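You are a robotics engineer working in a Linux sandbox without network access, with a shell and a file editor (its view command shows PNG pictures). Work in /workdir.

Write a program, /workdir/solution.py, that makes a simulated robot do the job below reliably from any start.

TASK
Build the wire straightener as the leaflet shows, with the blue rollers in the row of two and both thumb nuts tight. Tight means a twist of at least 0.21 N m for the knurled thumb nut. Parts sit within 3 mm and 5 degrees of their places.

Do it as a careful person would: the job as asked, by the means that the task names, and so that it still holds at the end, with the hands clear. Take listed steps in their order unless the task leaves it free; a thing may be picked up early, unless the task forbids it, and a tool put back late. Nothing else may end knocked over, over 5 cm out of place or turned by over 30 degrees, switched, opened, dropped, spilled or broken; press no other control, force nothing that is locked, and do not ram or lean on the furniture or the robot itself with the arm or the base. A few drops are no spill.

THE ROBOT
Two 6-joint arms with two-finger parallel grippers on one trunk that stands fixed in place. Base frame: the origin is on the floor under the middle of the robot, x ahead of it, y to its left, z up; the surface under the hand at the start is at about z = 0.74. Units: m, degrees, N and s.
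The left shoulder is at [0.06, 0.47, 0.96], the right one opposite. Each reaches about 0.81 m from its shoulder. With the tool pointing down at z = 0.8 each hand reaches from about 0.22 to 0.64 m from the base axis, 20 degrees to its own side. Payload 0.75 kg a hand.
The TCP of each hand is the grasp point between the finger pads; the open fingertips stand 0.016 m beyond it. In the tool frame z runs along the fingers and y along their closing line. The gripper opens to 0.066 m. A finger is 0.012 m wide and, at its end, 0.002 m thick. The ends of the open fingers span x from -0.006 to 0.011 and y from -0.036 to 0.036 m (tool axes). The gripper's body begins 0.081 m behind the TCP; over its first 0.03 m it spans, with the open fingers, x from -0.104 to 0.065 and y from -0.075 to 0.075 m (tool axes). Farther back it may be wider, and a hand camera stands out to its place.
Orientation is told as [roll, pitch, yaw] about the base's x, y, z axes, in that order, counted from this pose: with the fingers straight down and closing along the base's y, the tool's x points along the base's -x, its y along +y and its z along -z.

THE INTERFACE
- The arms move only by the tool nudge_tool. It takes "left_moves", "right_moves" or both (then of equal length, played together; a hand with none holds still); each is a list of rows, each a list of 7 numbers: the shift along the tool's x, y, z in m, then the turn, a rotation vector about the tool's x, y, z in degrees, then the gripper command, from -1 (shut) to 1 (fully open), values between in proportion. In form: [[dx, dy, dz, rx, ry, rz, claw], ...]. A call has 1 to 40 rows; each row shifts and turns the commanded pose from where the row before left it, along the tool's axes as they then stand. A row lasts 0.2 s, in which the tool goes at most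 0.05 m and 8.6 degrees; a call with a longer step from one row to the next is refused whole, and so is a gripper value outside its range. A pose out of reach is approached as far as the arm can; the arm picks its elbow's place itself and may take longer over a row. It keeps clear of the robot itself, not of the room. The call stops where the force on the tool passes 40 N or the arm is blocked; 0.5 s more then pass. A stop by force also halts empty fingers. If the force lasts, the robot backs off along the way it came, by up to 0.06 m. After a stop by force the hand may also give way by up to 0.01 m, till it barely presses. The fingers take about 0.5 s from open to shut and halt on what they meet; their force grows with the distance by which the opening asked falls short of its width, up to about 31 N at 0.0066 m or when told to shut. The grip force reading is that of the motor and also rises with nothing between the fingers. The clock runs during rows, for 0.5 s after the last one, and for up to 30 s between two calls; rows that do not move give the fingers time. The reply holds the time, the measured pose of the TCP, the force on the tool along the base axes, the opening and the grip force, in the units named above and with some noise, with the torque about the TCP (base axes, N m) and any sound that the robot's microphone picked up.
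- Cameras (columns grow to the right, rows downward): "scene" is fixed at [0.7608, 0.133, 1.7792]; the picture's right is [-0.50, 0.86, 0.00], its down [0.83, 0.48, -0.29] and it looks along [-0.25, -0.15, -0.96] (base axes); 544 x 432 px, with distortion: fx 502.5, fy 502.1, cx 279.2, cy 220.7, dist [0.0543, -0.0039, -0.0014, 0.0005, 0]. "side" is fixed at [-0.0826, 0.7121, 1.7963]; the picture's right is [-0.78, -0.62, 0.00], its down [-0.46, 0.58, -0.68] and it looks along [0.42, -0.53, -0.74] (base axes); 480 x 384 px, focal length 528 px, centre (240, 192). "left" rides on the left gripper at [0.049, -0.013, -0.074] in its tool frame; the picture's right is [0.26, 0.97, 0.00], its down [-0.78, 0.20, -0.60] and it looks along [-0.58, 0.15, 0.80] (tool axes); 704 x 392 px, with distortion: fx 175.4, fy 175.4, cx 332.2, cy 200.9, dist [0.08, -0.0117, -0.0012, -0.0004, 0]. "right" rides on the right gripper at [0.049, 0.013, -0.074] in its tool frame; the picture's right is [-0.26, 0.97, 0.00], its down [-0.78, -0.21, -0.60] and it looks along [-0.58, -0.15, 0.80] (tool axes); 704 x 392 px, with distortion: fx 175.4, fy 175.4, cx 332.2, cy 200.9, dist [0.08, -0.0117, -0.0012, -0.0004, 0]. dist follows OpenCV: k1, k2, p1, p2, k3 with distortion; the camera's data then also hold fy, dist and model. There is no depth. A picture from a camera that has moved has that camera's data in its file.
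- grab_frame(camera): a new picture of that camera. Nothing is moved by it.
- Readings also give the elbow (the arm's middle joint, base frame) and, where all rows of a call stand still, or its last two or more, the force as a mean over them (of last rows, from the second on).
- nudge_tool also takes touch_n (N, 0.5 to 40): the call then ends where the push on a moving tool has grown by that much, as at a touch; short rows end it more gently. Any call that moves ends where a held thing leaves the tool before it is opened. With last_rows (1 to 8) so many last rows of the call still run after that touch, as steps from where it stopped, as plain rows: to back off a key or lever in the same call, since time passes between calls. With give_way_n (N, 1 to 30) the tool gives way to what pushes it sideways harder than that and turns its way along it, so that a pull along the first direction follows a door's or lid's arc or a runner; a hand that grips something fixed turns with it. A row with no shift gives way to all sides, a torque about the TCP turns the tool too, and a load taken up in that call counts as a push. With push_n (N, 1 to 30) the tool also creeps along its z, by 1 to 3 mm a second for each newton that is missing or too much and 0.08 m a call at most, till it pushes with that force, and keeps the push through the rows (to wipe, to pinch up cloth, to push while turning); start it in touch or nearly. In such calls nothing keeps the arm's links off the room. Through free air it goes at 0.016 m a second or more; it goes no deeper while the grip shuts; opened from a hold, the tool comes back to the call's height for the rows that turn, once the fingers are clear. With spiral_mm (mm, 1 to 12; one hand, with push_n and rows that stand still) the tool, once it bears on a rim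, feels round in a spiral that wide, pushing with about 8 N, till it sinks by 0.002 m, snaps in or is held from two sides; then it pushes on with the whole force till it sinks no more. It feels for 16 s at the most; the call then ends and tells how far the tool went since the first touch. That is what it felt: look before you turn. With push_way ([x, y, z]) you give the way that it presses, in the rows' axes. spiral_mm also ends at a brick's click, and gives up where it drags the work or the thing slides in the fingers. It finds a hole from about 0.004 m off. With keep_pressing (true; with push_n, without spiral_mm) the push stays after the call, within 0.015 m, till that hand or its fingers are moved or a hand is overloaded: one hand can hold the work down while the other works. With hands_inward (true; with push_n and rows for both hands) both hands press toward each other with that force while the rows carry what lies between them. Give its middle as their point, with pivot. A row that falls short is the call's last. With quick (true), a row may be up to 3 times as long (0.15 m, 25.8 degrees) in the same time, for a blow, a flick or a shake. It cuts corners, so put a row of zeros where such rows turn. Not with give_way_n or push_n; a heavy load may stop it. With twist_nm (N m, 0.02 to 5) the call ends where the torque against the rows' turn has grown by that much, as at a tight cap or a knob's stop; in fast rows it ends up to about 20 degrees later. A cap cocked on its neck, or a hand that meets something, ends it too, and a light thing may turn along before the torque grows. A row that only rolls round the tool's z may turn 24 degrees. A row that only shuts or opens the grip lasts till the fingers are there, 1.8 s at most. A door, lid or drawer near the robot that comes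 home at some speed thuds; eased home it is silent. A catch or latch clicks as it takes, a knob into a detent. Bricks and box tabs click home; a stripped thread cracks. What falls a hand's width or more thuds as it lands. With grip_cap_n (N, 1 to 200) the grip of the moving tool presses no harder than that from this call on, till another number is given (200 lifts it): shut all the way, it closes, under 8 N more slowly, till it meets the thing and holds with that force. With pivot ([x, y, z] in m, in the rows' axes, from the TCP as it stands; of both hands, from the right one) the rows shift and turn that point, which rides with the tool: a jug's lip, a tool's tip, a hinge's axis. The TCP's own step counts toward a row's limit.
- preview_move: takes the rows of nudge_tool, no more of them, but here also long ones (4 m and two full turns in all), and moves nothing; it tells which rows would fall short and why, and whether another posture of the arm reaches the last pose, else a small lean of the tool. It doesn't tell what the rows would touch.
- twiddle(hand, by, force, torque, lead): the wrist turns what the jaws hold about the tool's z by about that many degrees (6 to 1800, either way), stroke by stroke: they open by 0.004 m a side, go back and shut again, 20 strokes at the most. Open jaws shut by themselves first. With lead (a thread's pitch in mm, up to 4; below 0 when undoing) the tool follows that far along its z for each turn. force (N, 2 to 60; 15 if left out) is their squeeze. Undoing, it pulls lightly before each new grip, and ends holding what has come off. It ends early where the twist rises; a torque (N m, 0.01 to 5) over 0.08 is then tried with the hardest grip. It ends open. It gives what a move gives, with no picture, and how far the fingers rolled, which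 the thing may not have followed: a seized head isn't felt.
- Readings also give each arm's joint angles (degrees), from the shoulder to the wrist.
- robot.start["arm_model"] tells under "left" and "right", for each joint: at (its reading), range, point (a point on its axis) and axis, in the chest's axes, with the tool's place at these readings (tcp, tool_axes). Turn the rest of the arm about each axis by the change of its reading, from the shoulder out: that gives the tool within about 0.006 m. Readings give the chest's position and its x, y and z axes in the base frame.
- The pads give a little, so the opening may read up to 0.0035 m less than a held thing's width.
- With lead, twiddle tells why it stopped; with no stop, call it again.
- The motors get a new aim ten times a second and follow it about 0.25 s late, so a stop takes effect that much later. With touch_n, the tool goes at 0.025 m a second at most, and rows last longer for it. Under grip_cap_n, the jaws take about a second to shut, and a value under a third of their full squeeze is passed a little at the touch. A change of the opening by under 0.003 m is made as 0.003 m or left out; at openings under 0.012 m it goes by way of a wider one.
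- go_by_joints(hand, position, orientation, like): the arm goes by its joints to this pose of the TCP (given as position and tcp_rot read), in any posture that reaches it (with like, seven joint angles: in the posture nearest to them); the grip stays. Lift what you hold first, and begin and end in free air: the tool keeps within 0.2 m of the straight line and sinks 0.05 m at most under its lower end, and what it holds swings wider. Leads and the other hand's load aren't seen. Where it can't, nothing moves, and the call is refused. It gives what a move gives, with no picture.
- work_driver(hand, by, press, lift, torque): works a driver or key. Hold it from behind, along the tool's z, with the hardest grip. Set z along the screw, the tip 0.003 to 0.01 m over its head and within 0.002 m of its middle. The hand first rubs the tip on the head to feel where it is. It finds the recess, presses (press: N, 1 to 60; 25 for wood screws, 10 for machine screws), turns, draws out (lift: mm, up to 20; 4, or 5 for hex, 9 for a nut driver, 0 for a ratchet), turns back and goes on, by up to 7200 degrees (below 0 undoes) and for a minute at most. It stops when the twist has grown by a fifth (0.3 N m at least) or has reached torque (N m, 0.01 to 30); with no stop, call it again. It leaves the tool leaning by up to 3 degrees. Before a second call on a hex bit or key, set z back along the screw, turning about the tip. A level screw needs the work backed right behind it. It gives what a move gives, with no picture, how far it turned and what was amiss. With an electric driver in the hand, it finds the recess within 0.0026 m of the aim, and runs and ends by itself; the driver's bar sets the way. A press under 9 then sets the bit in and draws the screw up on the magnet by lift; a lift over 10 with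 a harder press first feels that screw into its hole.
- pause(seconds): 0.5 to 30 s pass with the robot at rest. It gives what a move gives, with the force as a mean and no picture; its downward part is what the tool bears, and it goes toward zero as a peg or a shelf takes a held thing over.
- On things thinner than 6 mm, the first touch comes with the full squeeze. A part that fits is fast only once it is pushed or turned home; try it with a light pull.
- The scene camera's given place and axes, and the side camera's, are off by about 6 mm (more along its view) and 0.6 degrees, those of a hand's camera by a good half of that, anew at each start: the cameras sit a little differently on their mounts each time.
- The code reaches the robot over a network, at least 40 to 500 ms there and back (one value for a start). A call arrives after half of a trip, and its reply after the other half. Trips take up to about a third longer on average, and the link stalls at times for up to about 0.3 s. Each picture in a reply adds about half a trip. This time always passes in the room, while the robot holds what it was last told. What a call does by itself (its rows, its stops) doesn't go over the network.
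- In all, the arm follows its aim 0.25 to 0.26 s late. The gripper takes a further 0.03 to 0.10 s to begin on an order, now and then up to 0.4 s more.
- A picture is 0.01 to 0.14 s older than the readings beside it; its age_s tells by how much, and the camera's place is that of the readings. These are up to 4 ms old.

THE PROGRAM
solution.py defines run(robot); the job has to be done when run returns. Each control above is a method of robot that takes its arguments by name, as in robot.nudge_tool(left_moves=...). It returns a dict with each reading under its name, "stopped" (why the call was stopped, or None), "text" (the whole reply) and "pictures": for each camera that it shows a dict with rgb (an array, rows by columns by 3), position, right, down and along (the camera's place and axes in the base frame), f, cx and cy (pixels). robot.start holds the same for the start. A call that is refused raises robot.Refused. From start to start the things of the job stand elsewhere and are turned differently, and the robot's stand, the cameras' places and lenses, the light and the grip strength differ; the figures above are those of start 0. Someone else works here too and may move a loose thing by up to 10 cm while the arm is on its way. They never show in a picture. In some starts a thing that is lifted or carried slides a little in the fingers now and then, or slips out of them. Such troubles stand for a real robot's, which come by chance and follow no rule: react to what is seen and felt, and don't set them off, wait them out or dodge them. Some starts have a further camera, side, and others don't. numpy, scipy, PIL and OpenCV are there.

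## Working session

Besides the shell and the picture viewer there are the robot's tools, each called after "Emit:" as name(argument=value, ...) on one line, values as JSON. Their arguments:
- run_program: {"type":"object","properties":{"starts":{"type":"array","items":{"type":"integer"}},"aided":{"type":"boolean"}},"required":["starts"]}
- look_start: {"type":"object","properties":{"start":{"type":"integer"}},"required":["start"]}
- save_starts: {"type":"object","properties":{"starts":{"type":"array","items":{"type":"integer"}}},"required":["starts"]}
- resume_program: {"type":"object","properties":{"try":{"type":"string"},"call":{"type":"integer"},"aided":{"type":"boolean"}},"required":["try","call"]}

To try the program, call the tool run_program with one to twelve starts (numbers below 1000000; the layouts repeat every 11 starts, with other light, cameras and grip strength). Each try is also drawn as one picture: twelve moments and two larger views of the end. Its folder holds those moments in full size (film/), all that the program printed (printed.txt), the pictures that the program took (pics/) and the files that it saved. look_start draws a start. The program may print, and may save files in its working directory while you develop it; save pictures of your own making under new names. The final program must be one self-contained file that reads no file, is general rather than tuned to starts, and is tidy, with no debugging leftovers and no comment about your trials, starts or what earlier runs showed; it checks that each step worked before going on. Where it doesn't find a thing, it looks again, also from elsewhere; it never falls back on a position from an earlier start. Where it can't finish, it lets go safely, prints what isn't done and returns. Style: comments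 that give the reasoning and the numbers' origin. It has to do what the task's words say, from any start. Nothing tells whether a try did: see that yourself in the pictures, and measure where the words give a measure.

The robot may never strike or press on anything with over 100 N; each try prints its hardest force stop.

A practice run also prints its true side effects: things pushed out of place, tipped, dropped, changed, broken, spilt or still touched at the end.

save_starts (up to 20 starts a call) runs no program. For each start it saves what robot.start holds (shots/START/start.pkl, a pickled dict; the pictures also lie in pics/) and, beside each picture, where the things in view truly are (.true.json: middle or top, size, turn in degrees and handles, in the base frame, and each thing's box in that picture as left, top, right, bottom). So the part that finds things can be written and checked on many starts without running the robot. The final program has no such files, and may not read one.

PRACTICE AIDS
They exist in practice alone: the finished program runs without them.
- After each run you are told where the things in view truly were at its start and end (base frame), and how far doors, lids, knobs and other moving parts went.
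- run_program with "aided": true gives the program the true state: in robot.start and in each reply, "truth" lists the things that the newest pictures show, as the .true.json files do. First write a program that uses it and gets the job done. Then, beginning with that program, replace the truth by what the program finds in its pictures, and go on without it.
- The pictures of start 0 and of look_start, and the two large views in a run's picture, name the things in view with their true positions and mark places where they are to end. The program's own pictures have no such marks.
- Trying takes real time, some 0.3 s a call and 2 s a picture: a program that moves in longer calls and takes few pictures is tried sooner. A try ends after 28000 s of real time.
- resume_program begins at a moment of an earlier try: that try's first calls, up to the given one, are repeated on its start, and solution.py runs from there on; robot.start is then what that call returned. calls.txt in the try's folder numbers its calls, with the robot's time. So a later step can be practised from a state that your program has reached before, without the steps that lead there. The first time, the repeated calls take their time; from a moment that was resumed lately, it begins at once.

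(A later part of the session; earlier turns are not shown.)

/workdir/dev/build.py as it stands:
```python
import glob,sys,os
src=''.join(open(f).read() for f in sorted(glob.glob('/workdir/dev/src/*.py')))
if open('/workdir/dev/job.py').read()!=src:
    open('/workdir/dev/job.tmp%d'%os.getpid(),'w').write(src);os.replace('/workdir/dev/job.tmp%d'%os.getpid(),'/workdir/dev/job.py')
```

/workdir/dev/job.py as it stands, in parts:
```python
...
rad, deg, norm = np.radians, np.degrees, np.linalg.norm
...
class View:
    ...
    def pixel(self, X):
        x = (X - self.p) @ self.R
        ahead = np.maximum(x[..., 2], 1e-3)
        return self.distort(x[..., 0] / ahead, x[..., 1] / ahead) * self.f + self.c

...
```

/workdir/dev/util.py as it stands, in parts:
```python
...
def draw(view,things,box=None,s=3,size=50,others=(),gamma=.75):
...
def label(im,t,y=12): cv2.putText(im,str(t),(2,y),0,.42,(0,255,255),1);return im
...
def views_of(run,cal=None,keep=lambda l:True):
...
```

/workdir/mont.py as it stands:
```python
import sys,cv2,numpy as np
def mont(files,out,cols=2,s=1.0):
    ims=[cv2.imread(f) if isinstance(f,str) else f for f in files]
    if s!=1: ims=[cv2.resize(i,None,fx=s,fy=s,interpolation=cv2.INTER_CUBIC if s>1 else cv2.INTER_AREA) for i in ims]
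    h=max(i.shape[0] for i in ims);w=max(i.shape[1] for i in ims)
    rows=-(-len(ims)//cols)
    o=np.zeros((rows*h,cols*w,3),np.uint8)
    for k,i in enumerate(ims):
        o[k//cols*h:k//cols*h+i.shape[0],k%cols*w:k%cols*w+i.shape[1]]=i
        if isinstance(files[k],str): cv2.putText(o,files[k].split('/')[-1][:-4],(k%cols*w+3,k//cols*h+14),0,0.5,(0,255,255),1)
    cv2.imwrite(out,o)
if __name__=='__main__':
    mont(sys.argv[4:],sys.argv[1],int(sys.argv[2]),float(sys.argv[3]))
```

```bash
cd /workdir; grep -v ' sight \| part \|towing\|== cp' runs/031_start91/notes.txt | cut -c1-130 | awk '$1>=1647' | grep -v CHAOS| head -90; cat runs/031_start91/printed.txt | tail -5; cat dev/src/e_arm.py
```

```text
1647 t2736 stroke {} False 37 [ 0.3 -0.5  0.6] [-0.   0.   0.2] 26 0.03 26
1654 t2745 stroke {} False 36 [0.7 0.3 0.1] [-0.1 -0.6 -0. ] 26 0.00 25
1660 t2754 stroke {} False 37 [0.7 0.3 0.2] [ 0.1 -0.4 -0.1] 26 0.02 26
1666 t2762 stroke {} False 36 [ 0.2  0.3 -0.4] [ 0.4 -0.5  0.2] 27 0.00 26
1670 t2767 seated nut [0.2 0.2 1.4] 1.40 0.89 0.74
1672 t2770 seated nut [-0.   0.8  1.9] 1.09 0.87 0.75
1678 t2783 stroke {'twist_nm': 0.12} False 281 [-0.7 -0.7  1.2] [ 2.8  3.5 -1.4] 27 0.04 26
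1685 t2796 stroke {'twist_nm': 0.12} False 281 [-0.  -0.   1.2] [ 1.6  1.5 -0.7] 27 0.04 26
1691 t2808 stroke {'twist_nm': 0.12} False 282 [ 0.5 -0.6  0.2] [ 1.2  1.8 -0.4] 26 0.03 26
1697 t2820 stroke {'twist_nm': 0.12} False 282 [ 0.7 -0.6 -0.2] [ 1.4  1.6 -0.2] 26 0.03 26
1703 t2832 stroke {'twist_nm': 0.12} False 282 [ 0.6 -0.2  0. ] [1.7 2.  0.2] 26 0.06 26
1713 t2849 stroke {'twist_nm': 0.12} False 282 [ 0.1 -0.2  0.4] [ 2.1  1.6 -1.2] 27 0.03 26
1719 t2862 stroke {'twist_nm': 0.12} False 281 [ 0.2  0.2 -0.5] [ 2.   1.5 -0.4] 27 0.03 26
1726 t2875 stroke {'twist_nm': 0.12} False 281 [-1.3 -0.   0.4] [ 3.3  2.6 -4.4] 26 0.07 26
1730 t2882 seated nut [-0.1  0.3  8.6] 0.33 0.86 0.72
1740 t2902 stroke {'twist_nm': 0.12} False 282 [-0.2 -0.3 -1.4] [2.8 6.2 0.5] 26 0.05 26
1744 t2910 nudged [ 0.5 -2.3  0.1] -1.50
1744 t2910 seated nut [0.1 0.5 8.1] 1.26 0.89 0.77
1750 t2922 stroke {'twist_nm': 0.12} False 281 [-0.2 -0.1  1.2] [2.1 4.3 0.9] 26 0.06 26
1756 t2933 stroke {'twist_nm': 0.23} False 32 [-0.6  0.1 -1. ] [ 0.7 -2.1  0.2] 27 0.10 26
1766 t2947 stroke {'twist_nm': 0.23} False 31 [ 0.4 -0.2  0.2] [ 0.8 -1.4 -0.3] 26 0.07 26
1774 t2959 stroke {'twist_nm': 0.23} False 31 [ 0.1 -0.5 -0.4] [ 0.2 -1.8  0.2] 27 0.01 26
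1784 t2973 stroke {'twist_nm': 0.23} False 31 [ 0.1 -0.4 -0.3] [ 0.4 -1.7  0.2] 26 0.05 26
1790 t2982 stroke {'twist_nm': 0.23} False 32 [-0.2 -0.6  0.8] [ 0.4 -2.  -0.1] 27 0.08 26
1796 t2991 stroke {'twist_nm': 0.23} False 32 [ 0.7 -1.   0.2] [ 0.5 -1.1 -0.3] 26 0.06 26
1806 t3006 stroke {'twist_nm': 0.23} False 32 [-0.1 -0.9  1.8] [ 0.5 -1.3 -0. ] 27 0.07 26
1814 t3018 stroke {'twist_nm': 0.23} False 32 [ 0.3 -1.1  0.1] [ 0.2 -1.   0.1] 26 0.03 26
1821 t3028 stroke {} False 36 [ 0.1 -1.  -0. ] [ 0.2 -1.4  0.5] 27 0.04 26
1830 t3041 stroke {} False 37 [-0.7 -0.8 -0.2] [ 0.6 -1.8  0.3] 26 0.08 26
1836 t3049 stroke {} False 37 [ 0.2 -0.8  0. ] [ 0.2 -1.2  0.2] 27 0.06 26
1842 t3058 stroke {} False 37 [-0.4 -0.8  0.8] [ 0.4 -1.2  0.1] 26 0.05 26
1846 t3062 seated nut [ 0.7 -0.5  4.2] 0.08 0.87 0.77
1848 t3066 seated nut [0.3 0.2 4.9] 1.42 0.85 0.74
1858 t3084 stroke {'twist_nm': 0.12} False 281 [ 0.1 -0.5 -0.3] [1.4 3.1 0.6] 26 0.02 26
1864 t3098 stroke {'twist_nm': 0.12} False 281 [-0.3  0.7 -0.9] [2.  3.  0.9] 26 0.06 25
1872 t3114 stroke {'twist_nm': 0.12} False 281 [-0.   1.2  0.6] [2.3 5.  0.5] 27 0.07 26
1882 t3128 nudged [ 1.1 -2.3  0.2] -1.88
1882 t3128 seated nut [-0.9  0.   2.3] 1.39 0.83 0.69
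1893 t3149 stroke {'twist_nm': 0.12} True 252 [-0.1 -0.3  0.2] [2.7 2.  0.3] 27 -0.14 26
1903 t3164 stroke {'twist_nm': 0.23} True 13.03 [ 0.3  0.2 -0.3] [ 0.1 -0.5  0. ] 26 0.00 26
1912 t3176 stroke {} False 36 [ 0.1  0.3 -0.3] [ 1.1 -1.3 -0.1] 27 0.28 26
1921 t3188 stroke {} False 36 [-0.2  0.2 -0.1] [ 0.6 -1.8 -0.2] 27 0.16 26
1927 t3197 stroke {} False 36 [-1.   0.  -0.5] [ 2.4 -1.4 -0.1] 26 0.32 26
1935 t3208 stroke {} False 36 [-0.  -0.3 -1. ] [ 0.  -2.1 -0.1] 26 0.18 26
1939 t3212 seated nut [-0.9 -0.2  0.3] 0.57 0.88 0.78
1939 t3212 plan nut [ 472.8 -365.3  765.3] 0.27 True 1.86 right -0.00 True
1942 t3217 again nut [ 472.9 -365.2  766.1] [0.1 0.1 0.7] 0.31 0.90 0.59
1947 t3224 gripped 27 26 [-0.4  0.2 -0.2]
1950 t3233 hold 0.75 [-0.2 -0.  -0.1] [-0.1 -0.8 -0. ]
1950 t3233 hover [-1.   6.5  2.8] 0.46
1956 t3242 peck 11.00 [ 1.5  1.1 15.3] [-0.4  0.9 10. ]
1957 t3249 started [-1.1  1.   9.1] [ 0.6 -0.  10.7] 5.83 
1961 t3253 seated nut [-1.1 -0.5  8.8] 0.62 0.84 0.69
1963 t3259 seated nut [0.2 0.3 8.8] 0.83 0.93 0.86
1969 t3272 stroke {'twist_nm': 0.12} False 282 [ 0.1 -0.6 -0.9] [1.8 3.  0.6] 26 0.01 26
1975 t3284 stroke {'twist_nm': 0.12} False 282 [0.4 0.7 0.6] [1.1 1.9 0.7] 26 0.06 26
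1982 t3299 stroke {'twist_nm': 0.12} False 282 [ 0.5  1.2 -0.3] [0.9 1.9 0.7] 26 0.09 25
1989 t3314 stroke {'twist_nm': 0.12} False 282 [ 0.4  1.3 -0.6] [1.1 1.3 0.8] 27 0.06 26
1996 t3329 stroke {'twist_nm': 0.12} False 282 [-0.1  0.9 -1.5] [1.5 1.4 0.8] 27 0.06 26
2002 t3343 stroke {'twist_nm': 0.12} False 282 [0.1 0.5 0.3] [0.9 1.6 0.3] 26 0.08 27
2010 t3357 stroke {'twist_nm': 0.12} True 226 [-0.5  0.8  0.2] [ 1.1 -0.5  0.1] 26 -0.23 26
2019 t3371 stroke {'twist_nm': 0.23} True 15.42 [ 0.5  0.8 -0.2] [-0.3 -0.5  0.1] 26 -0.04 26
2029 t3384 stroke {} False 36 [1.7 0.9 0.6] [-0.7 -1.2 -0.2] 26 0.33 26
2036 t3394 stroke {} False 36 [ 0.3  0.5 -0.2] [-0.1 -1.8 -0.2] 26 0.22 26
2042 t3403 stroke {} False 36 [0.8 0.4 0.4] [ 0.8 -1.1 -0.1] 26 0.34 26
2048 t3411 stroke {} False 36 [-0.3  0.2  0.1] [ 0.7 -2.1 -0.2] 27 0.28 26
2052 t3415 seated nut [-0.1 -0.7 -0.2] 0.37 0.61 0.68
2054 t3418 seated nut [-1.9  0.3 -0.1] 0.22 0.85 0.70
2061 t3427 stroke {'twist_nm': 0.23} True 3.33 [-0.2  0.4  1. ] [-0.3 -0.1  0. ] 27 -0.28 25
2070 t3440 stroke {} False 36 [0.5 0.3 0.6] [2.8 0.9 0.4] 27 0.39 26
2079 t3452 stroke {} False 36 [0.6 0.4 0.8] [ 0.1 -0.8  0. ] 27 0.18 26
2085 t3460 stroke {} False 36 [-0.8  0.7 -0.6] [ 0.5 -1.7  0.2] 26 0.32 26
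2092 t3470 stroke {} False 36 [-0.9  0.5  0.1] [ 0.1 -1.7  0.2] 26 0.23 26
2096 t3474 seated nut [-1.4 -0.2 -0.1] 0.41 0.86 0.77
The straightener is built and both thumb nuts are tight.
# ============================================================================ moving an arm

class Miss(Exception):
    """A step failed in a way that a new look around `where`, and a new try, may mend."""

    def __init__(self, why, where):
        super().__init__(why)
        self.where = where


class Servo:
    """A Kalman filter for how far from their aim an arm's joints come to rest.

    The state: the shift and turn by which the commanded pose is off what the rows add up to, and
    for each joint a constant droop, a droop with the links' weight, and the lag of its friction.
    """
    STICKING = rad([.22, .62, .38, .05, .05, .1])       # the usual lag, from slow moves to and fro

    def __init__(self, side, q):
        self.side, self.x = side, np.r_[np.zeros(18), -self.STICKING]
        droops = rad([.1, .3, .3, .1, .3, .1, 0, .1, .1, .2, .3, 0])
        self.P = np.diag(np.r_[np.zeros(6), droops, 0.3 * self.STICKING + rad(.03)] ** 2)
        self.restart(q, 2.5)

    def restart(self, q, doubt=1):
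        """The commanded pose is unknown, but it keeps the joints at q. Gives the aim that would do so."""
        self.x[:6], self.P[:6], self.P[:, :6], self.origin = 0, 0, 0, chain(self.side, q)[0]
        self.P[:6, :6] = doubt ** 2 * spread(0.002, 0.004, 0.25, 0.25)
        return self.aim_for(q)

    def terms(self, q, ways):
        _, _, points, axes = chain(self.side, q)
        turns = np.c_[np.cross(axes, self.origin - points), axes].T
        return np.c_[np.linalg.pinv(turns, 1e-3), np.eye(6), np.diag(gravity_torques(self.side, q)), np.diag(ways)]

    def aim_for(self, q, ways=np.zeros(6)):
        """The aim that brings the joints to q; `ways` tells for each from which side (-1 to 1)."""
        return q - self.terms(q, ways) @ self.x

    def learn(self, q, ways, error):
        H = self.terms(q, ways)
        # A joint that was not led may rest anywhere within its friction.
        noise = np.diag((rad(0.05) + 0.15 * self.STICKING + 3 * self.STICKING * (abs(ways) < 1)) ** 2)
        self.P[6:12, 6:12] += np.eye(6) * rad(0.015) ** 2
        if surprise(error, H @ self.P @ H.T + noise) > 60:
            self.P[:6, :6] += spread(0.005, 0.005, 0.7, 0.7)        # the robot has reset its command
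        K = self.P @ H.T @ np.linalg.inv(H @ self.P @ H.T + noise)
        self.x += K @ error
        self.P -= K @ H @ self.P


class Arm:
    """One arm, moved along paths of joint angles so that its posture is always the planned one."""

    def __init__(self, robot, side, cal):
        self.robot, self.side, self.cal = robot, side, cal
        self.take(robot.start)
        self.aim = self.q.copy()        # where the rows so far have left the commanded pose
        self.servo = Servo(side, self.q)
        self.claw = 1.0
        self.held = None                # the part in the fingers, told in the tool frame

    def take(self, reply):
        self.q = read_joints(reply, self.side)
        self.gap, self.squeeze = reply[self.side + '_finger_gap'], reply[self.side + '_grip_force']
        self.stopped, self.text = reply.get('stopped') or '', reply.get('text', '')

    @property
    def pose(self):
        return self.cal.tool(self.side, self.q)

    @property
    def load(self):
        return self.held.carried(*self.pose)

    @property
    def wrist(self):
        """The last joint's angle in degrees, clockwise as seen along the fingers."""
        return deg(SIGN[self.side] * self.q[5])

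    def send(self, rows, **options):
        """Play the rows. Tells whether the commanded pose is where they were to leave it."""
        for k in range(0, len(rows), 40):
            self.take(self.robot.nudge_tool(**{self.side + '_moves': rows[k:k + 40]}, **options))
            cut_short = self.stopped or 'out of reach' in self.text
            if cut_short:
                self.aim = self.servo.restart(self.q)
            if self.held and (self.gap < 0.005 or 'left the tool' in self.stopped):
                lost, self.held = self.load, None
                raise Miss(f'the {NAME[lost.kind]} slipped out of the fingers', lost.p)
            if cut_short:
                return False
        return True

    def play(self, path, touching=False):
        """Lead each joint along the path by its friction's lag, and take that lead back at the end."""
        aims = []
        for k, q in enumerate(path):
            ahead = path[min(k + 2, len(path) - 1)] - (path[k - 3] if k > 2 else self.q)
            ways = np.clip(ahead / rad(0.06), -1, 1)
            aims.append(self.servo.aim_for(q, ways))
        rows, (p0, R0) = [], chain(self.side, self.aim)[:2]
        for self.aim in aims + [aims[-1], self.servo.aim_for(path[-1])]:
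            p, R = chain(self.side, self.aim)[:2]
            shift, twist = R0.T @ (p - p0), turn_of(R0.T @ R)
            count = int(max(norm(shift) / 0.049, norm(twist) / rad(8.5))) + 1
            rows += [np.r_[shift @ turn(twist * k / count) / count, deg(twist) / count, self.claw].tolist()
                     for k in range(count)]
            p0, R0 = p, R
        done = self.send(rows)
        if done and not touching:
            self.servo.learn(path[-1], ways, self.q - path[-1])
        return done

    def roll(self, angle, step, **options):
        """Turn the last joint alone by `angle` degrees, clockwise as seen along the fingers.

        Tells whether the `twist_nm` among the options stopped it.
        """
        count = int(abs(angle) / step) + 1
        self.aim = self.aim + np.r_[np.zeros(5), SIGN[self.side] * rad(angle)]
        self.send([[0] * 5 + [float(angle / count), self.claw]] * count, **options)
        return 'torque grew' in self.stopped

    def path_to(self, p, R, step, start=None):
        p0, R0 = start or self.pose
        twist = turn_of(R @ R0.T)
        count = int(max(norm(p - p0) / step, norm(twist) / rad(6))) + 1
        return [self.cal.joints(self.side, p0 + (p - p0) * t, turn(twist * t) @ R0) for t in eased(count)]

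    def line(self, p, R, step=0.02, touching=False):
        return self.play(self.path_to(p, R, step), touching)

    def settle(self, p, R, within, tries=3):
        """Friction scatters each move by about 0.6 mm: repeat it until the pads are near enough."""
        too_high = 0
        for _ in range(tries):
            now_p, now_R = self.pose
            off = now_p + now_R @ PAD - p - R @ PAD
            too_high += off[2] > 0.003
            if norm(off * [1, 1, 0.6]) < within or too_high == 2:       # then the hand stands on something
                break
            self.line(p, R, 0.004)

    def open_to(self, gap):
        """Set the opening that the next rows ask for."""
        self.claw = float(np.clip(gap / 0.033 - 1, -1, 1))

    def grip(self, gap, **options):
        self.open_to(gap)
        self.send([[0] * 6 + [self.claw]], **options)

    def unload(self):
        """Take the strain out of the soft joints, so that the hand doesn't jump as it lets go."""
        self.play([self.q.copy()], touching=True)

    def let_go(self, gap=None):
        gap, self.held = gap or self.gap + 0.008, None
        self.unload()
        self.grip(gap)

    def look(self):
        picture = self.robot.grab_frame(camera=self.side)['pictures'][self.side]
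        return View(picture, self.side, self.gap).place(self.cal)


def eased(count):
    """Fractions of a way in about `count` rows, the last of them short."""
    return np.r_[np.arange(1, count) / count, 1 - 0.3 / count, 1] if count > 2 else np.arange(1, count + 1) / count
```

```bash
cd /workdir; grep -v ' sight \| part \|towing\|== cp' runs/031_start94/notes.txt | cut -c1-140 | awk '($1>=370 && $1<=810) || /CHAOS/' | grep -v '^ *File\|^    [a-z~^]' | grep -v ' hover\| again\| hold ' | head -110
```

```text
   CHAOS 190 axle of 24 5 [544.1  97.  841.1]
372 t658 peck 20 [-0.5  1.7 21.9] [ 2.3 -3.8 20.2]
377 t666 peck 20 [ 0.4  0.1 23.5] [ 1.5 -0.5 10.6]
378 t668 down [ 1.2 -1.2 -0. ]
382 t673 seated bush [-0.4  0.4  1.4] 0.94 0.76 0.72
382 t673 plan bush [395.5 306.5 749.7] 97 False 2.91 left 63 True
388 t683 plan bush [396.  306.  749.5] 100 True 3.07 left 63 True
392 t694 gripped 14.60 33 [ 0.3 -0.6 -0.2]
394 t700 MISS the bush has slid in the fingers [367.6 -57.7 772. ]
398 t713 aside bush [340.  218.5 749.6] 18.71 -0.09 True
416 t737 plan bush [340.  218.5 749.6] 0.00 True 0.49 left 12.00 True
425 t756 gripped 14.80 33 [ 0.7  1.3 -2.4]
432 t769 peck 29 [-0.4 -0.4 31.5] [ 0.1 -0.8 20.4]
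436 t775 peck 20 [-0.3 -0.1 22.7] [ 0.5 -0.5 11.6]
437 t777 down [ 0.8 -0.   1.3]
441 t782 seated bush [0.2 0.  0.8] 0.72 0.72 0.76
441 t782 plan white [ 434.2 -361.6  757.3] 39 False 0.32 right 24 True
448 t796 plan white [ 434.6 -363.1  757.2] 39 True 0.32 right 24 True
453 t809 gripped 35 33 [0.6 0.4 0.9]
460 t826 peck 26 [-0.6  1.3 29.9] [-1.4  0.2 15.7]
465 t833 peck 17.00 [ 0.2 -0.3 20. ] [-2.   0.3  5.8]
466 t835 down [-1.7  0.6 -0.1]
470 t839 seated white [-0.4 -0.6 -0.1] 1.22 0.58 0.01
470 t839 plan white [ 471.9 -194.4  766. ] 0.80 True 1.13 right -0.00 True
475 t848 gripped 35 33 [-1.1 -0.3  0.1]
480 t857 peck 26 [ 0.2  0.6 29.6] [-1.3 -1.2 13.1]
482 t861 peck 17.00 [ 0.1 -0.  20.1] [-0.4 -0.7  4.7]
483 t862 down [-0.3 -0.  -0.5]
487 t867 seated white [-0.3 -0.2  1.1] 1.14 0.64 -0.12
487 t867 plan white [ 536.6 -123.7  766.1] 1.09 True 1.64 right 12.00 True
495 t880 gripped 35 32 [-0.8 -0.3 -0.1]
502 t892 peck 26 [-0.2  0.7 29.2] [-1.8 -1.7 12.9]
505 t898 peck 17.00 [-0.  -0.4 19.7] [-0.8 -1.1  4. ]
506 t899 down [-0.1  0.6 -0.4]
510 t904 seated white [ 0.3 -1.   0.2] 0.77 0.64 -0.36
510 t904 plan blue [ 538.  -361.8  757.2] 39 False 0.78 right -36 True
516 t914 plan blue [ 538.8 -362.9  757.1] 38 True 0.65 right -20 True
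521 t927 gripped 35 32 [ 0.   0.9 -0.4]
526 t939 peck 26 [-0.2  0.3 29.7] [-0.3  1.7 23.3]
529 t944 peck 26 [ 0.6  0.2 29. ] [-0.3  1.4 23.1]
532 t949 peck 26 [ 0.1 -0.2 28.6] [-0.2  1.5 23.4]
537 t957 peck 26 [ 1.   0.1 27.8] [ 0.   1.4 23.3]
540 t962 peck 26 [ 0.1 -0.2 29.8] [ 0.4  1.9 23. ]
545 t970 peck 26 [-0.9  0.2 28.2] [-1.1  1.7 23.1]
550 t977 peck 26 [ 0.4 -0.3 28.2] [ 0.   3.  25.3]
555 t985 peck 26 [-0.8  0.6 29.4] [-0.6  2.4 17.5]
560 t992 peck 17.00 [-0.9  0.8 20.5] [-1.7  2.  16.8]
565 t1000 peck 17.00 [-1.7  0.6 18.8] [-1.5  1.7 17.1]
570 t1007 peck 17.00 [-1.8  1.9 21.1] [-1.7  2.6 16.8]
575 t1015 peck 17.00 [-2.7  1.8 19.3] [-2.4  2.4 16.8]
580 t1022 peck 17.00 [-0.8  0.7 19.9] [-0.4  0.8 16.7]
585 t1031 peck 17.00 [-2.6  2.4 20.7] [-2.4  3.8 16.2]
590 t1038 peck 17.00 [-0.3 -0.4 20.8] [-0.9 -0.1 14.9]
595 t1046 peck 17.00 [ 0.3  1.1 20. ] [ 0.5  1.9 13.6]
606 t1059 peck 26 [ 0.3 -0.  29.6] [-1.2 -1.6 13. ]
611 t1067 peck 17.00 [ 0.5  0.2 18.5] [-1.5 -1.1  4.9]
612 t1068 down [ 0.8 -1.2  3. ]
613 t1070 down [ 0.9 -0.3  2.1]
614 t1072 down [1.1 0.2 1.7]
618 t1077 seated blue [ 1.6 -1.  -3.2] 0.55 0.86 0.80
618 t1077 plan blue [ 424.3 -129.3  758.2] 45 False 1.00 right -36 True
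631 t1096 seated blue [-0.3  0.1  0.4] 0.12 0.23 -0.00
655 t1125 plan blue [ 423.1 -247.6  758. ] 88 False 1.53 right -125 True
661 t1139 plan blue [ 422.7 -248.   757.8] 90 True 2.24 right 48 True
669 t1157 gripped 35 33 [0.2 0.  0.4]
676 t1171 peck 26 [-0.2  0.1 29.4] [ 0.6  0.4 17.6]
679 t1176 peck 17.00 [-0.1  0.2 20.3] [ 0.8  2.4 16.9]
683 t1182 peck 17.00 [-0.1  0.3 19.6] [ 0.3  2.3 16.9]
685 t1186 peck 17.00 [ 0.1 -0.6 20.5] [ 1.   2.2 17. ]
689 t1192 peck 17.00 [-0.4  0.1 19.2] [ 0.7  2.3 17. ]
694 t1199 peck 17.00 [ 0.6  0.6 20.8] [-0.4  2.7 16.9]
699 t1206 peck 17.00 [ 0.6  0.2 20.2] [-0.5 -0.2  5.4]
700 t1208 down [-2.7  2.7 -0.2]
704 t1213 seated blue [0.6 0.2 0. ] 1.47 0.75 0.86
704 t1213 plan plate [ 602.2 -217.3  769.6] 0.87 True 0.75 right -12.00 True
712 t1231 gripped 52 34 [ 0.8 -0.1 -1.1]
   CHAOS 715 plate of 8 5 [ 344.7 -110.6  816.5]
715 t1240 MISS the top plate slipped out of the fingers [ 344.7 -110.6  816.5]
721 t1251 plate [ 386.9 -145.2  787.4] 0.76 1.40
721 t1251 plate [ 401.8 -117.1  760. ] 4.36 1.50
721 t1251 plate [ 390.2 -140.6  769.2] 20 1.86
728 t1259 seated plate [-0.1 -0.4  5.1] 1.32 0.22 -0.26
735 t1267 seated white [-0.2 -0.3 -0.1] 1.81 0.66 0.12
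742 t1274 seated white [-0.3 -0.4  0.1] 1.42 0.66 0.23
749 t1283 seated white [ 0.3 -0.6  0.2] 1.70 0.67 0.30
756 t1291 seated blue [ 1.2 -0.9 -0.8] 1.29 0.40 0.49
763 t1299 seated blue [-0.9  0.6  0.7] 0.46 0.78 0.82
777 t1313 plan blue [376.3 -98.9 766. ] 0.57 True inf None None None
777 t1313 MISS the blue roller is out of reach [376.3 -98.9 766. ]
784 t1324 seated blue [ 0.6 -1.   0.4] 1.15 0.36 0.48
798 t1338 plan blue [376.3 -98.9 766. ] 0.57 False inf None None None
804 t1349 plan blue [376.  -99.2 766.5] 0.36 True inf None None None
804 t1349 MISS the blue roller is out of reach [376.  -99.2 766.5]
```

```bash
cd /workdir/dev; cat > u11.py <<'EOF'
from util import *
ims=[]
V=views_of('031_start91',keep=lambda l:l['n'] in (708,724,889,891,1046,1730))
for v in V:
    u=v.pixel(np.array([.4624,-.088,.80])).astype(int)
    ims.append(label(draw(v,[],box=(u[0]-50,u[1]-50,u[0]+50,u[1]+50),s=3),f'91 {v.n}'))
while len(ims)%6: ims.append(np.zeros_like(ims[0]))
V=views_of('031_start84',keep=lambda l:l['n']>=664)
p=np.array([.27,-.17,.76])
V=sorted(V,key=lambda v:norm(v.p-p))
k=0
for v in V:
    u=v.pixel(p).astype(int)
    if 60<u[0]<640 and 40<u[1]<350 and k<6:
        ims.append(label(draw(v,[],box=(u[0]-100,u[1]-100,u[0]+100,u[1]+100),s=1.5),f'84 {v.n}'));k+=1
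while len(ims)%6: ims.append(np.zeros_like(ims[0]))
cv2.imwrite('/workdir/v/u11.png',np.vstack([np.hstack(ims[i:i+6]) for i in range(0,len(ims),6)]))
EOF
python3 u11.py
```

```text
(no output)
```

View /workdir/v/u11.png

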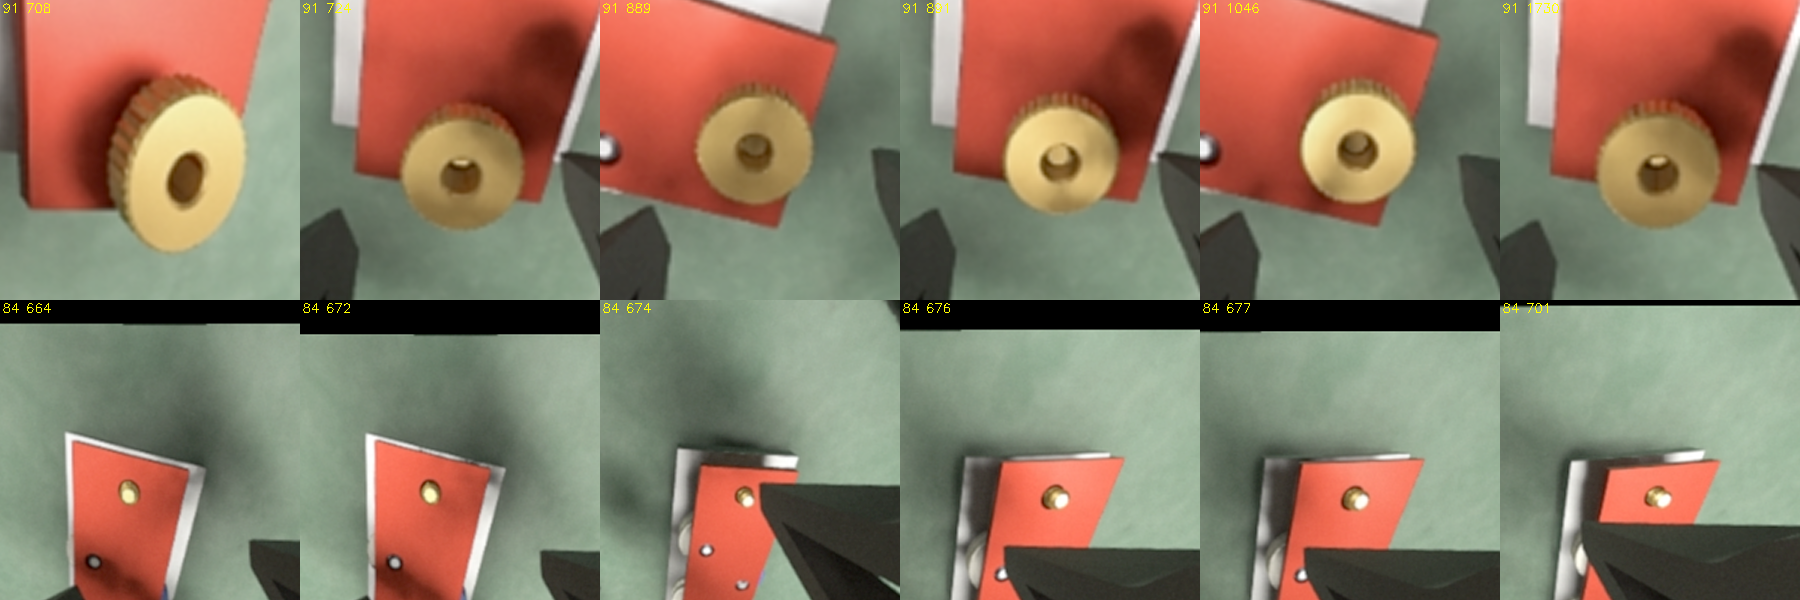

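```bash
cd /workdir; awk '($1>=516 && $1<=530) || ($1>=595 && $1<=620) || ($1>=661 && $1<=680)' runs/031_start94/notes.txt | grep -v ' part \|== cp' | cut -c1-140; ls runs/031_start94 | tr '\n' ' '; cd dev; cat src/b_shapes.py | sed -n '/^HOLES/,$p' | head -70; cat > u12.py <<'EOF'
from util import *
ims=[]
V=views_of('031_start94',keep=lambda l:515<=l['n']<=672)
print([v.n for v in V])
p=np.array([.372,-.099,.785])
for v in V:
    if v.n in (523,597,599,600,601,602,603,618,671):
        u=v.pixel(p).astype(int)
        ims.append(label(draw(v,[],box=(u[0]-100,u[1]-100,u[0]+100,u[1]+100),s=2.2),f'94 {v.n}'))
ims.append(cv2.resize(cv2.imread('/workdir/runs/031_start84/film/11_1334s.png'),ims[0].shape[1::-1]))
while len(ims)%3: ims.append(np.zeros_like(ims[0]))
cv2.imwrite('/workdir/v/u12.png',np.vstack([np.hstack(ims[i:i+3]) for i in range(0,len(ims),3)]))
EOF
python3 u12.py
```

```text
516 t914 plan blue [ 538.8 -362.9  757.1] 38 True 0.65 right -20 True
518 t922 again blue [ 538. -364.  760.] [-0.8 -1.   2.9] 36 0.89 0.78
521 t927 gripped 35 32 [ 0.   0.9 -0.4]
523 t934 hold 0.89 [0.1 0.4 3.2] [ 0.2 -0.3  0.1]
523 t934 sight base 220 250 0.98 [-0.2 -0.1 -0.1]
523 t934 hover [-1.   1.1  1.7] 0.50
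526 t939 peck 26 [-0.2  0.3 29.7] [-0.3  1.7 23.3]
529 t944 peck 26 [ 0.6  0.2 29. ] [-0.3  1.4 23.1]
595 t1046 peck 17.00 [ 0.3  1.1 20. ] [ 0.5  1.9 13.6]
597 t1047 hold 0.87 [-2.1 -0.4  4.3] [0.1 0.  0. ]
597 t1047 sight base 238 264 0.79 [ 0.1 -0.2 -0.2]
597 t1047 hover [15.2 -8.7  9.5] 1.25
599 t1050 hold 0.91 [-2.3 -0.4  4.1] [0.1 0.  0.1]
599 t1050 sight base 217 248 0.32 [-0.2 -0.   0.1]
599 t1050 hover [ 4.9 -9.9 -7.5] 1.16
601 t1051 hold 0.83 [-2.2 -0.2  3.4] [ 0.2 -0.1  0.1]
601 t1051 sight base 209 243 0.64 [-0.1 -0.4  0. ]
601 t1051 hover [ 0.4  1.1 -3.4] 0.41
606 t1059 peck 26 [ 0.3 -0.  29.6] [-1.2 -1.6 13. ]
611 t1067 peck 17.00 [ 0.5  0.2 18.5] [-1.5 -1.1  4.9]
612 t1068 down [ 0.8 -1.2  3. ]
613 t1070 down [ 0.9 -0.3  2.1]
614 t1072 down [1.1 0.2 1.7]
618 t1077 sight base 236 268 0.59 [-0.3 -0.2 -0.1]
618 t1077 seated blue [ 1.6 -1.  -3.2] 0.55 0.86 0.80
618 t1077 plan blue [ 424.3 -129.3  758.2] 45 False 1.00 right -36 True
661 t1139 plan blue [ 422.7 -248.   757.8] 90 True 2.24 right 48 True
663 t1148 again blue [ 423.1 -247.7  758.3] [0.4 0.3 0.5] 89 0.54 0.78
669 t1157 gripped 35 33 [0.2 0.  0.4]
671 t1163 hold 0.67 [-1.8 -0.3  1.5] [-0.  -1.7  0. ]
671 t1163 sight base 194 247 1.96 [-0.4 -0.4  0.5]
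671 t1163 hover [-1.9  1.7  0.4] 1.91
676 t1171 peck 26 [-0.2  0.1 29.4] [ 0.6  0.4 17.6]
679 t1176 peck 17.00 [-0.1  0.2 20.3] [ 0.8  2.4 16.9]
calls.txt cp116.pkl cp162.pkl cp185.pkl cp190.pkl cp204.pkl cp218.pkl cp236.pkl cp256.pkl cp280.pkl cp302.pkl cp326.pkl cp354.pkl cp382.pkl cp388.pkl cp394.pkl cp401.pkl cp416.pkl cp441.pkl cp448.pkl cp470.pkl cp487.pkl cp510.pkl cp516.pkl cp618.pkl cp624.pkl cp655.pkl cp661.pkl cp704.pkl cp715.pkl cp721.pkl cp76.pkl cp763.pkl cp777.pkl cp784.pkl cp798.pkl cp804.pkl cp811.pkl cp825.pkl cp831.pkl cp838.pkl cp852.pkl cp858.pkl cp865.pkl cp879.pkl cp885.pkl cp892.pkl cp906.pkl cp912.pkl cp919.pkl cp933.pkl cp939.pkl cp946.pkl end.pkl film film.png log.pkl moves.pkl notes.txt pics printed.txt solution.py HOLES = np.array([(-.056, .015, 0), (0, .015, 0), (.056, .015, 0), (-.028, -.015, 0), (.028, -.015, 0)])
POSTS = np.array([(-.094, 0, 0), (.094, 0, 0)])
PLATE_ON_BATTENS = 0.7703
SHOULDER_OF_POST, TOP_OF_POST = 0.0245, 0.0415
ROLLER = turned([(5.3, 35.6), (5, 28), (5.3, 35.6)], bore=16)
SHAPES = {
    'axle': turned([(11.8, 10), (3.8, 17.7), (19.8, 12), (8.6, 6.6)]),
    'bush': turned([(2.6, 21.3), (16.6, 15.7)], bore=12.4),
    'white': ROLLER,
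    'blue': ROLLER,
    'nut': turned([(5.9, 15.8), (8.7, 27.6)], bore=8.5),
    'plate': Shape(boxes=[(.108, .026, -.003, .003)], step=0.003,
                   holes=[(x, y, -.003, .003, .005) for x, y, _ in np.r_[HOLES, POSTS]]),
    'base': Shape([(x, y, *size) for x, y, _ in POSTS
                   for size in ((0, SHOULDER_OF_POST, .0075), (SHOULDER_OF_POST, TOP_OF_POST, .004))],
                  [(.108, .038, TABLE - DECK, 0)], [(x, y, TABLE - DECK, 0, .006) for x, y, _ in HOLES],
                  step=0.003, top_only=True),
    # The fitted plate, told in the base's frame.
    'cover': Shape(boxes=[(.108, .026, SHOULDER_OF_POST, SHOULDER_OF_POST + .006)], step=0.003,
                   holes=[(x, y, SHOULDER_OF_POST, SHOULDER_OF_POST + .006, .005) for x, y, _ in HOLES]),
    'post': Shape([(0, 0, 0, SHOULDER_OF_POST, .0075), (0, 0, SHOULDER_OF_POST, TOP_OF_POST, .004)]),
    'tray': Shape(boxes=[(.1, .13, TABLE - DECK, 0)], step=0.006),
    'platform': Shape(boxes=[(.2, .7, -.2, 0)], step=0.1),
    'leaflet': Shape(boxes=[(.002, .21, 0, .3)], step=0.02),
}
NAME = {'axle': 'axle', 'bush': 'bush', 'white': 'white roller', 'blue': 'blue roller', 'plate': 'top plate', 'nut': 'thumb nut'}


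class Thing:
    """A shape at a place."""

    def __init__(self, kind, p, R=np.eye(3), shape=None):
        self.kind, self.p, self.R, self.shape = kind, np.array(p, float), R, shape or SHAPES[kind]
        self.score = 1.0                # how well pictures have borne it out
        self.sure = False               # needs no closer look

    def at(self, p, R):
        return Thing(self.kind, p, R, self.shape)

    def nudged(self, x):
        """Shifted by x[:3] and turned about its origin by x[3:], both along the base axes."""
        return self.at(self.p + x[:3], turn(x[3:]) @ self.R)

    def scored(self, score):
        self.score = score
        return self

    def flipped(self):
        return self.at(self.p, self.R @ rx(np.pi))

    def own(self, X):
        return (X - self.p) @ self.R

    def world(self, X):
        return X @ self.R.T + self.p

    def distance(self, X):
        return self.shape.distance(self.own(X))

    def near(self, X, margin):
        """Which of the points X lie within `margin` of the thing."""
        low, high = self.bounds
        near = ((X > low - margin) & (X < high + margin)).all(-1)
        near[near] = self.distance(X[near]) < margin
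        return near

    def depth(self, eye, rays):
        return self.shape.depth(self.own(eye), rays @ self.R)

    def inside(self, p, R):
[516, 518, 523, 597, 599, 601, 618, 620, 622, 624, 625, 627, 629, 631, 633, 635, 637, 639, 641, 643, 645, 647, 649, 651, 653, 655, 657, 659, 661, 663, 671]
```

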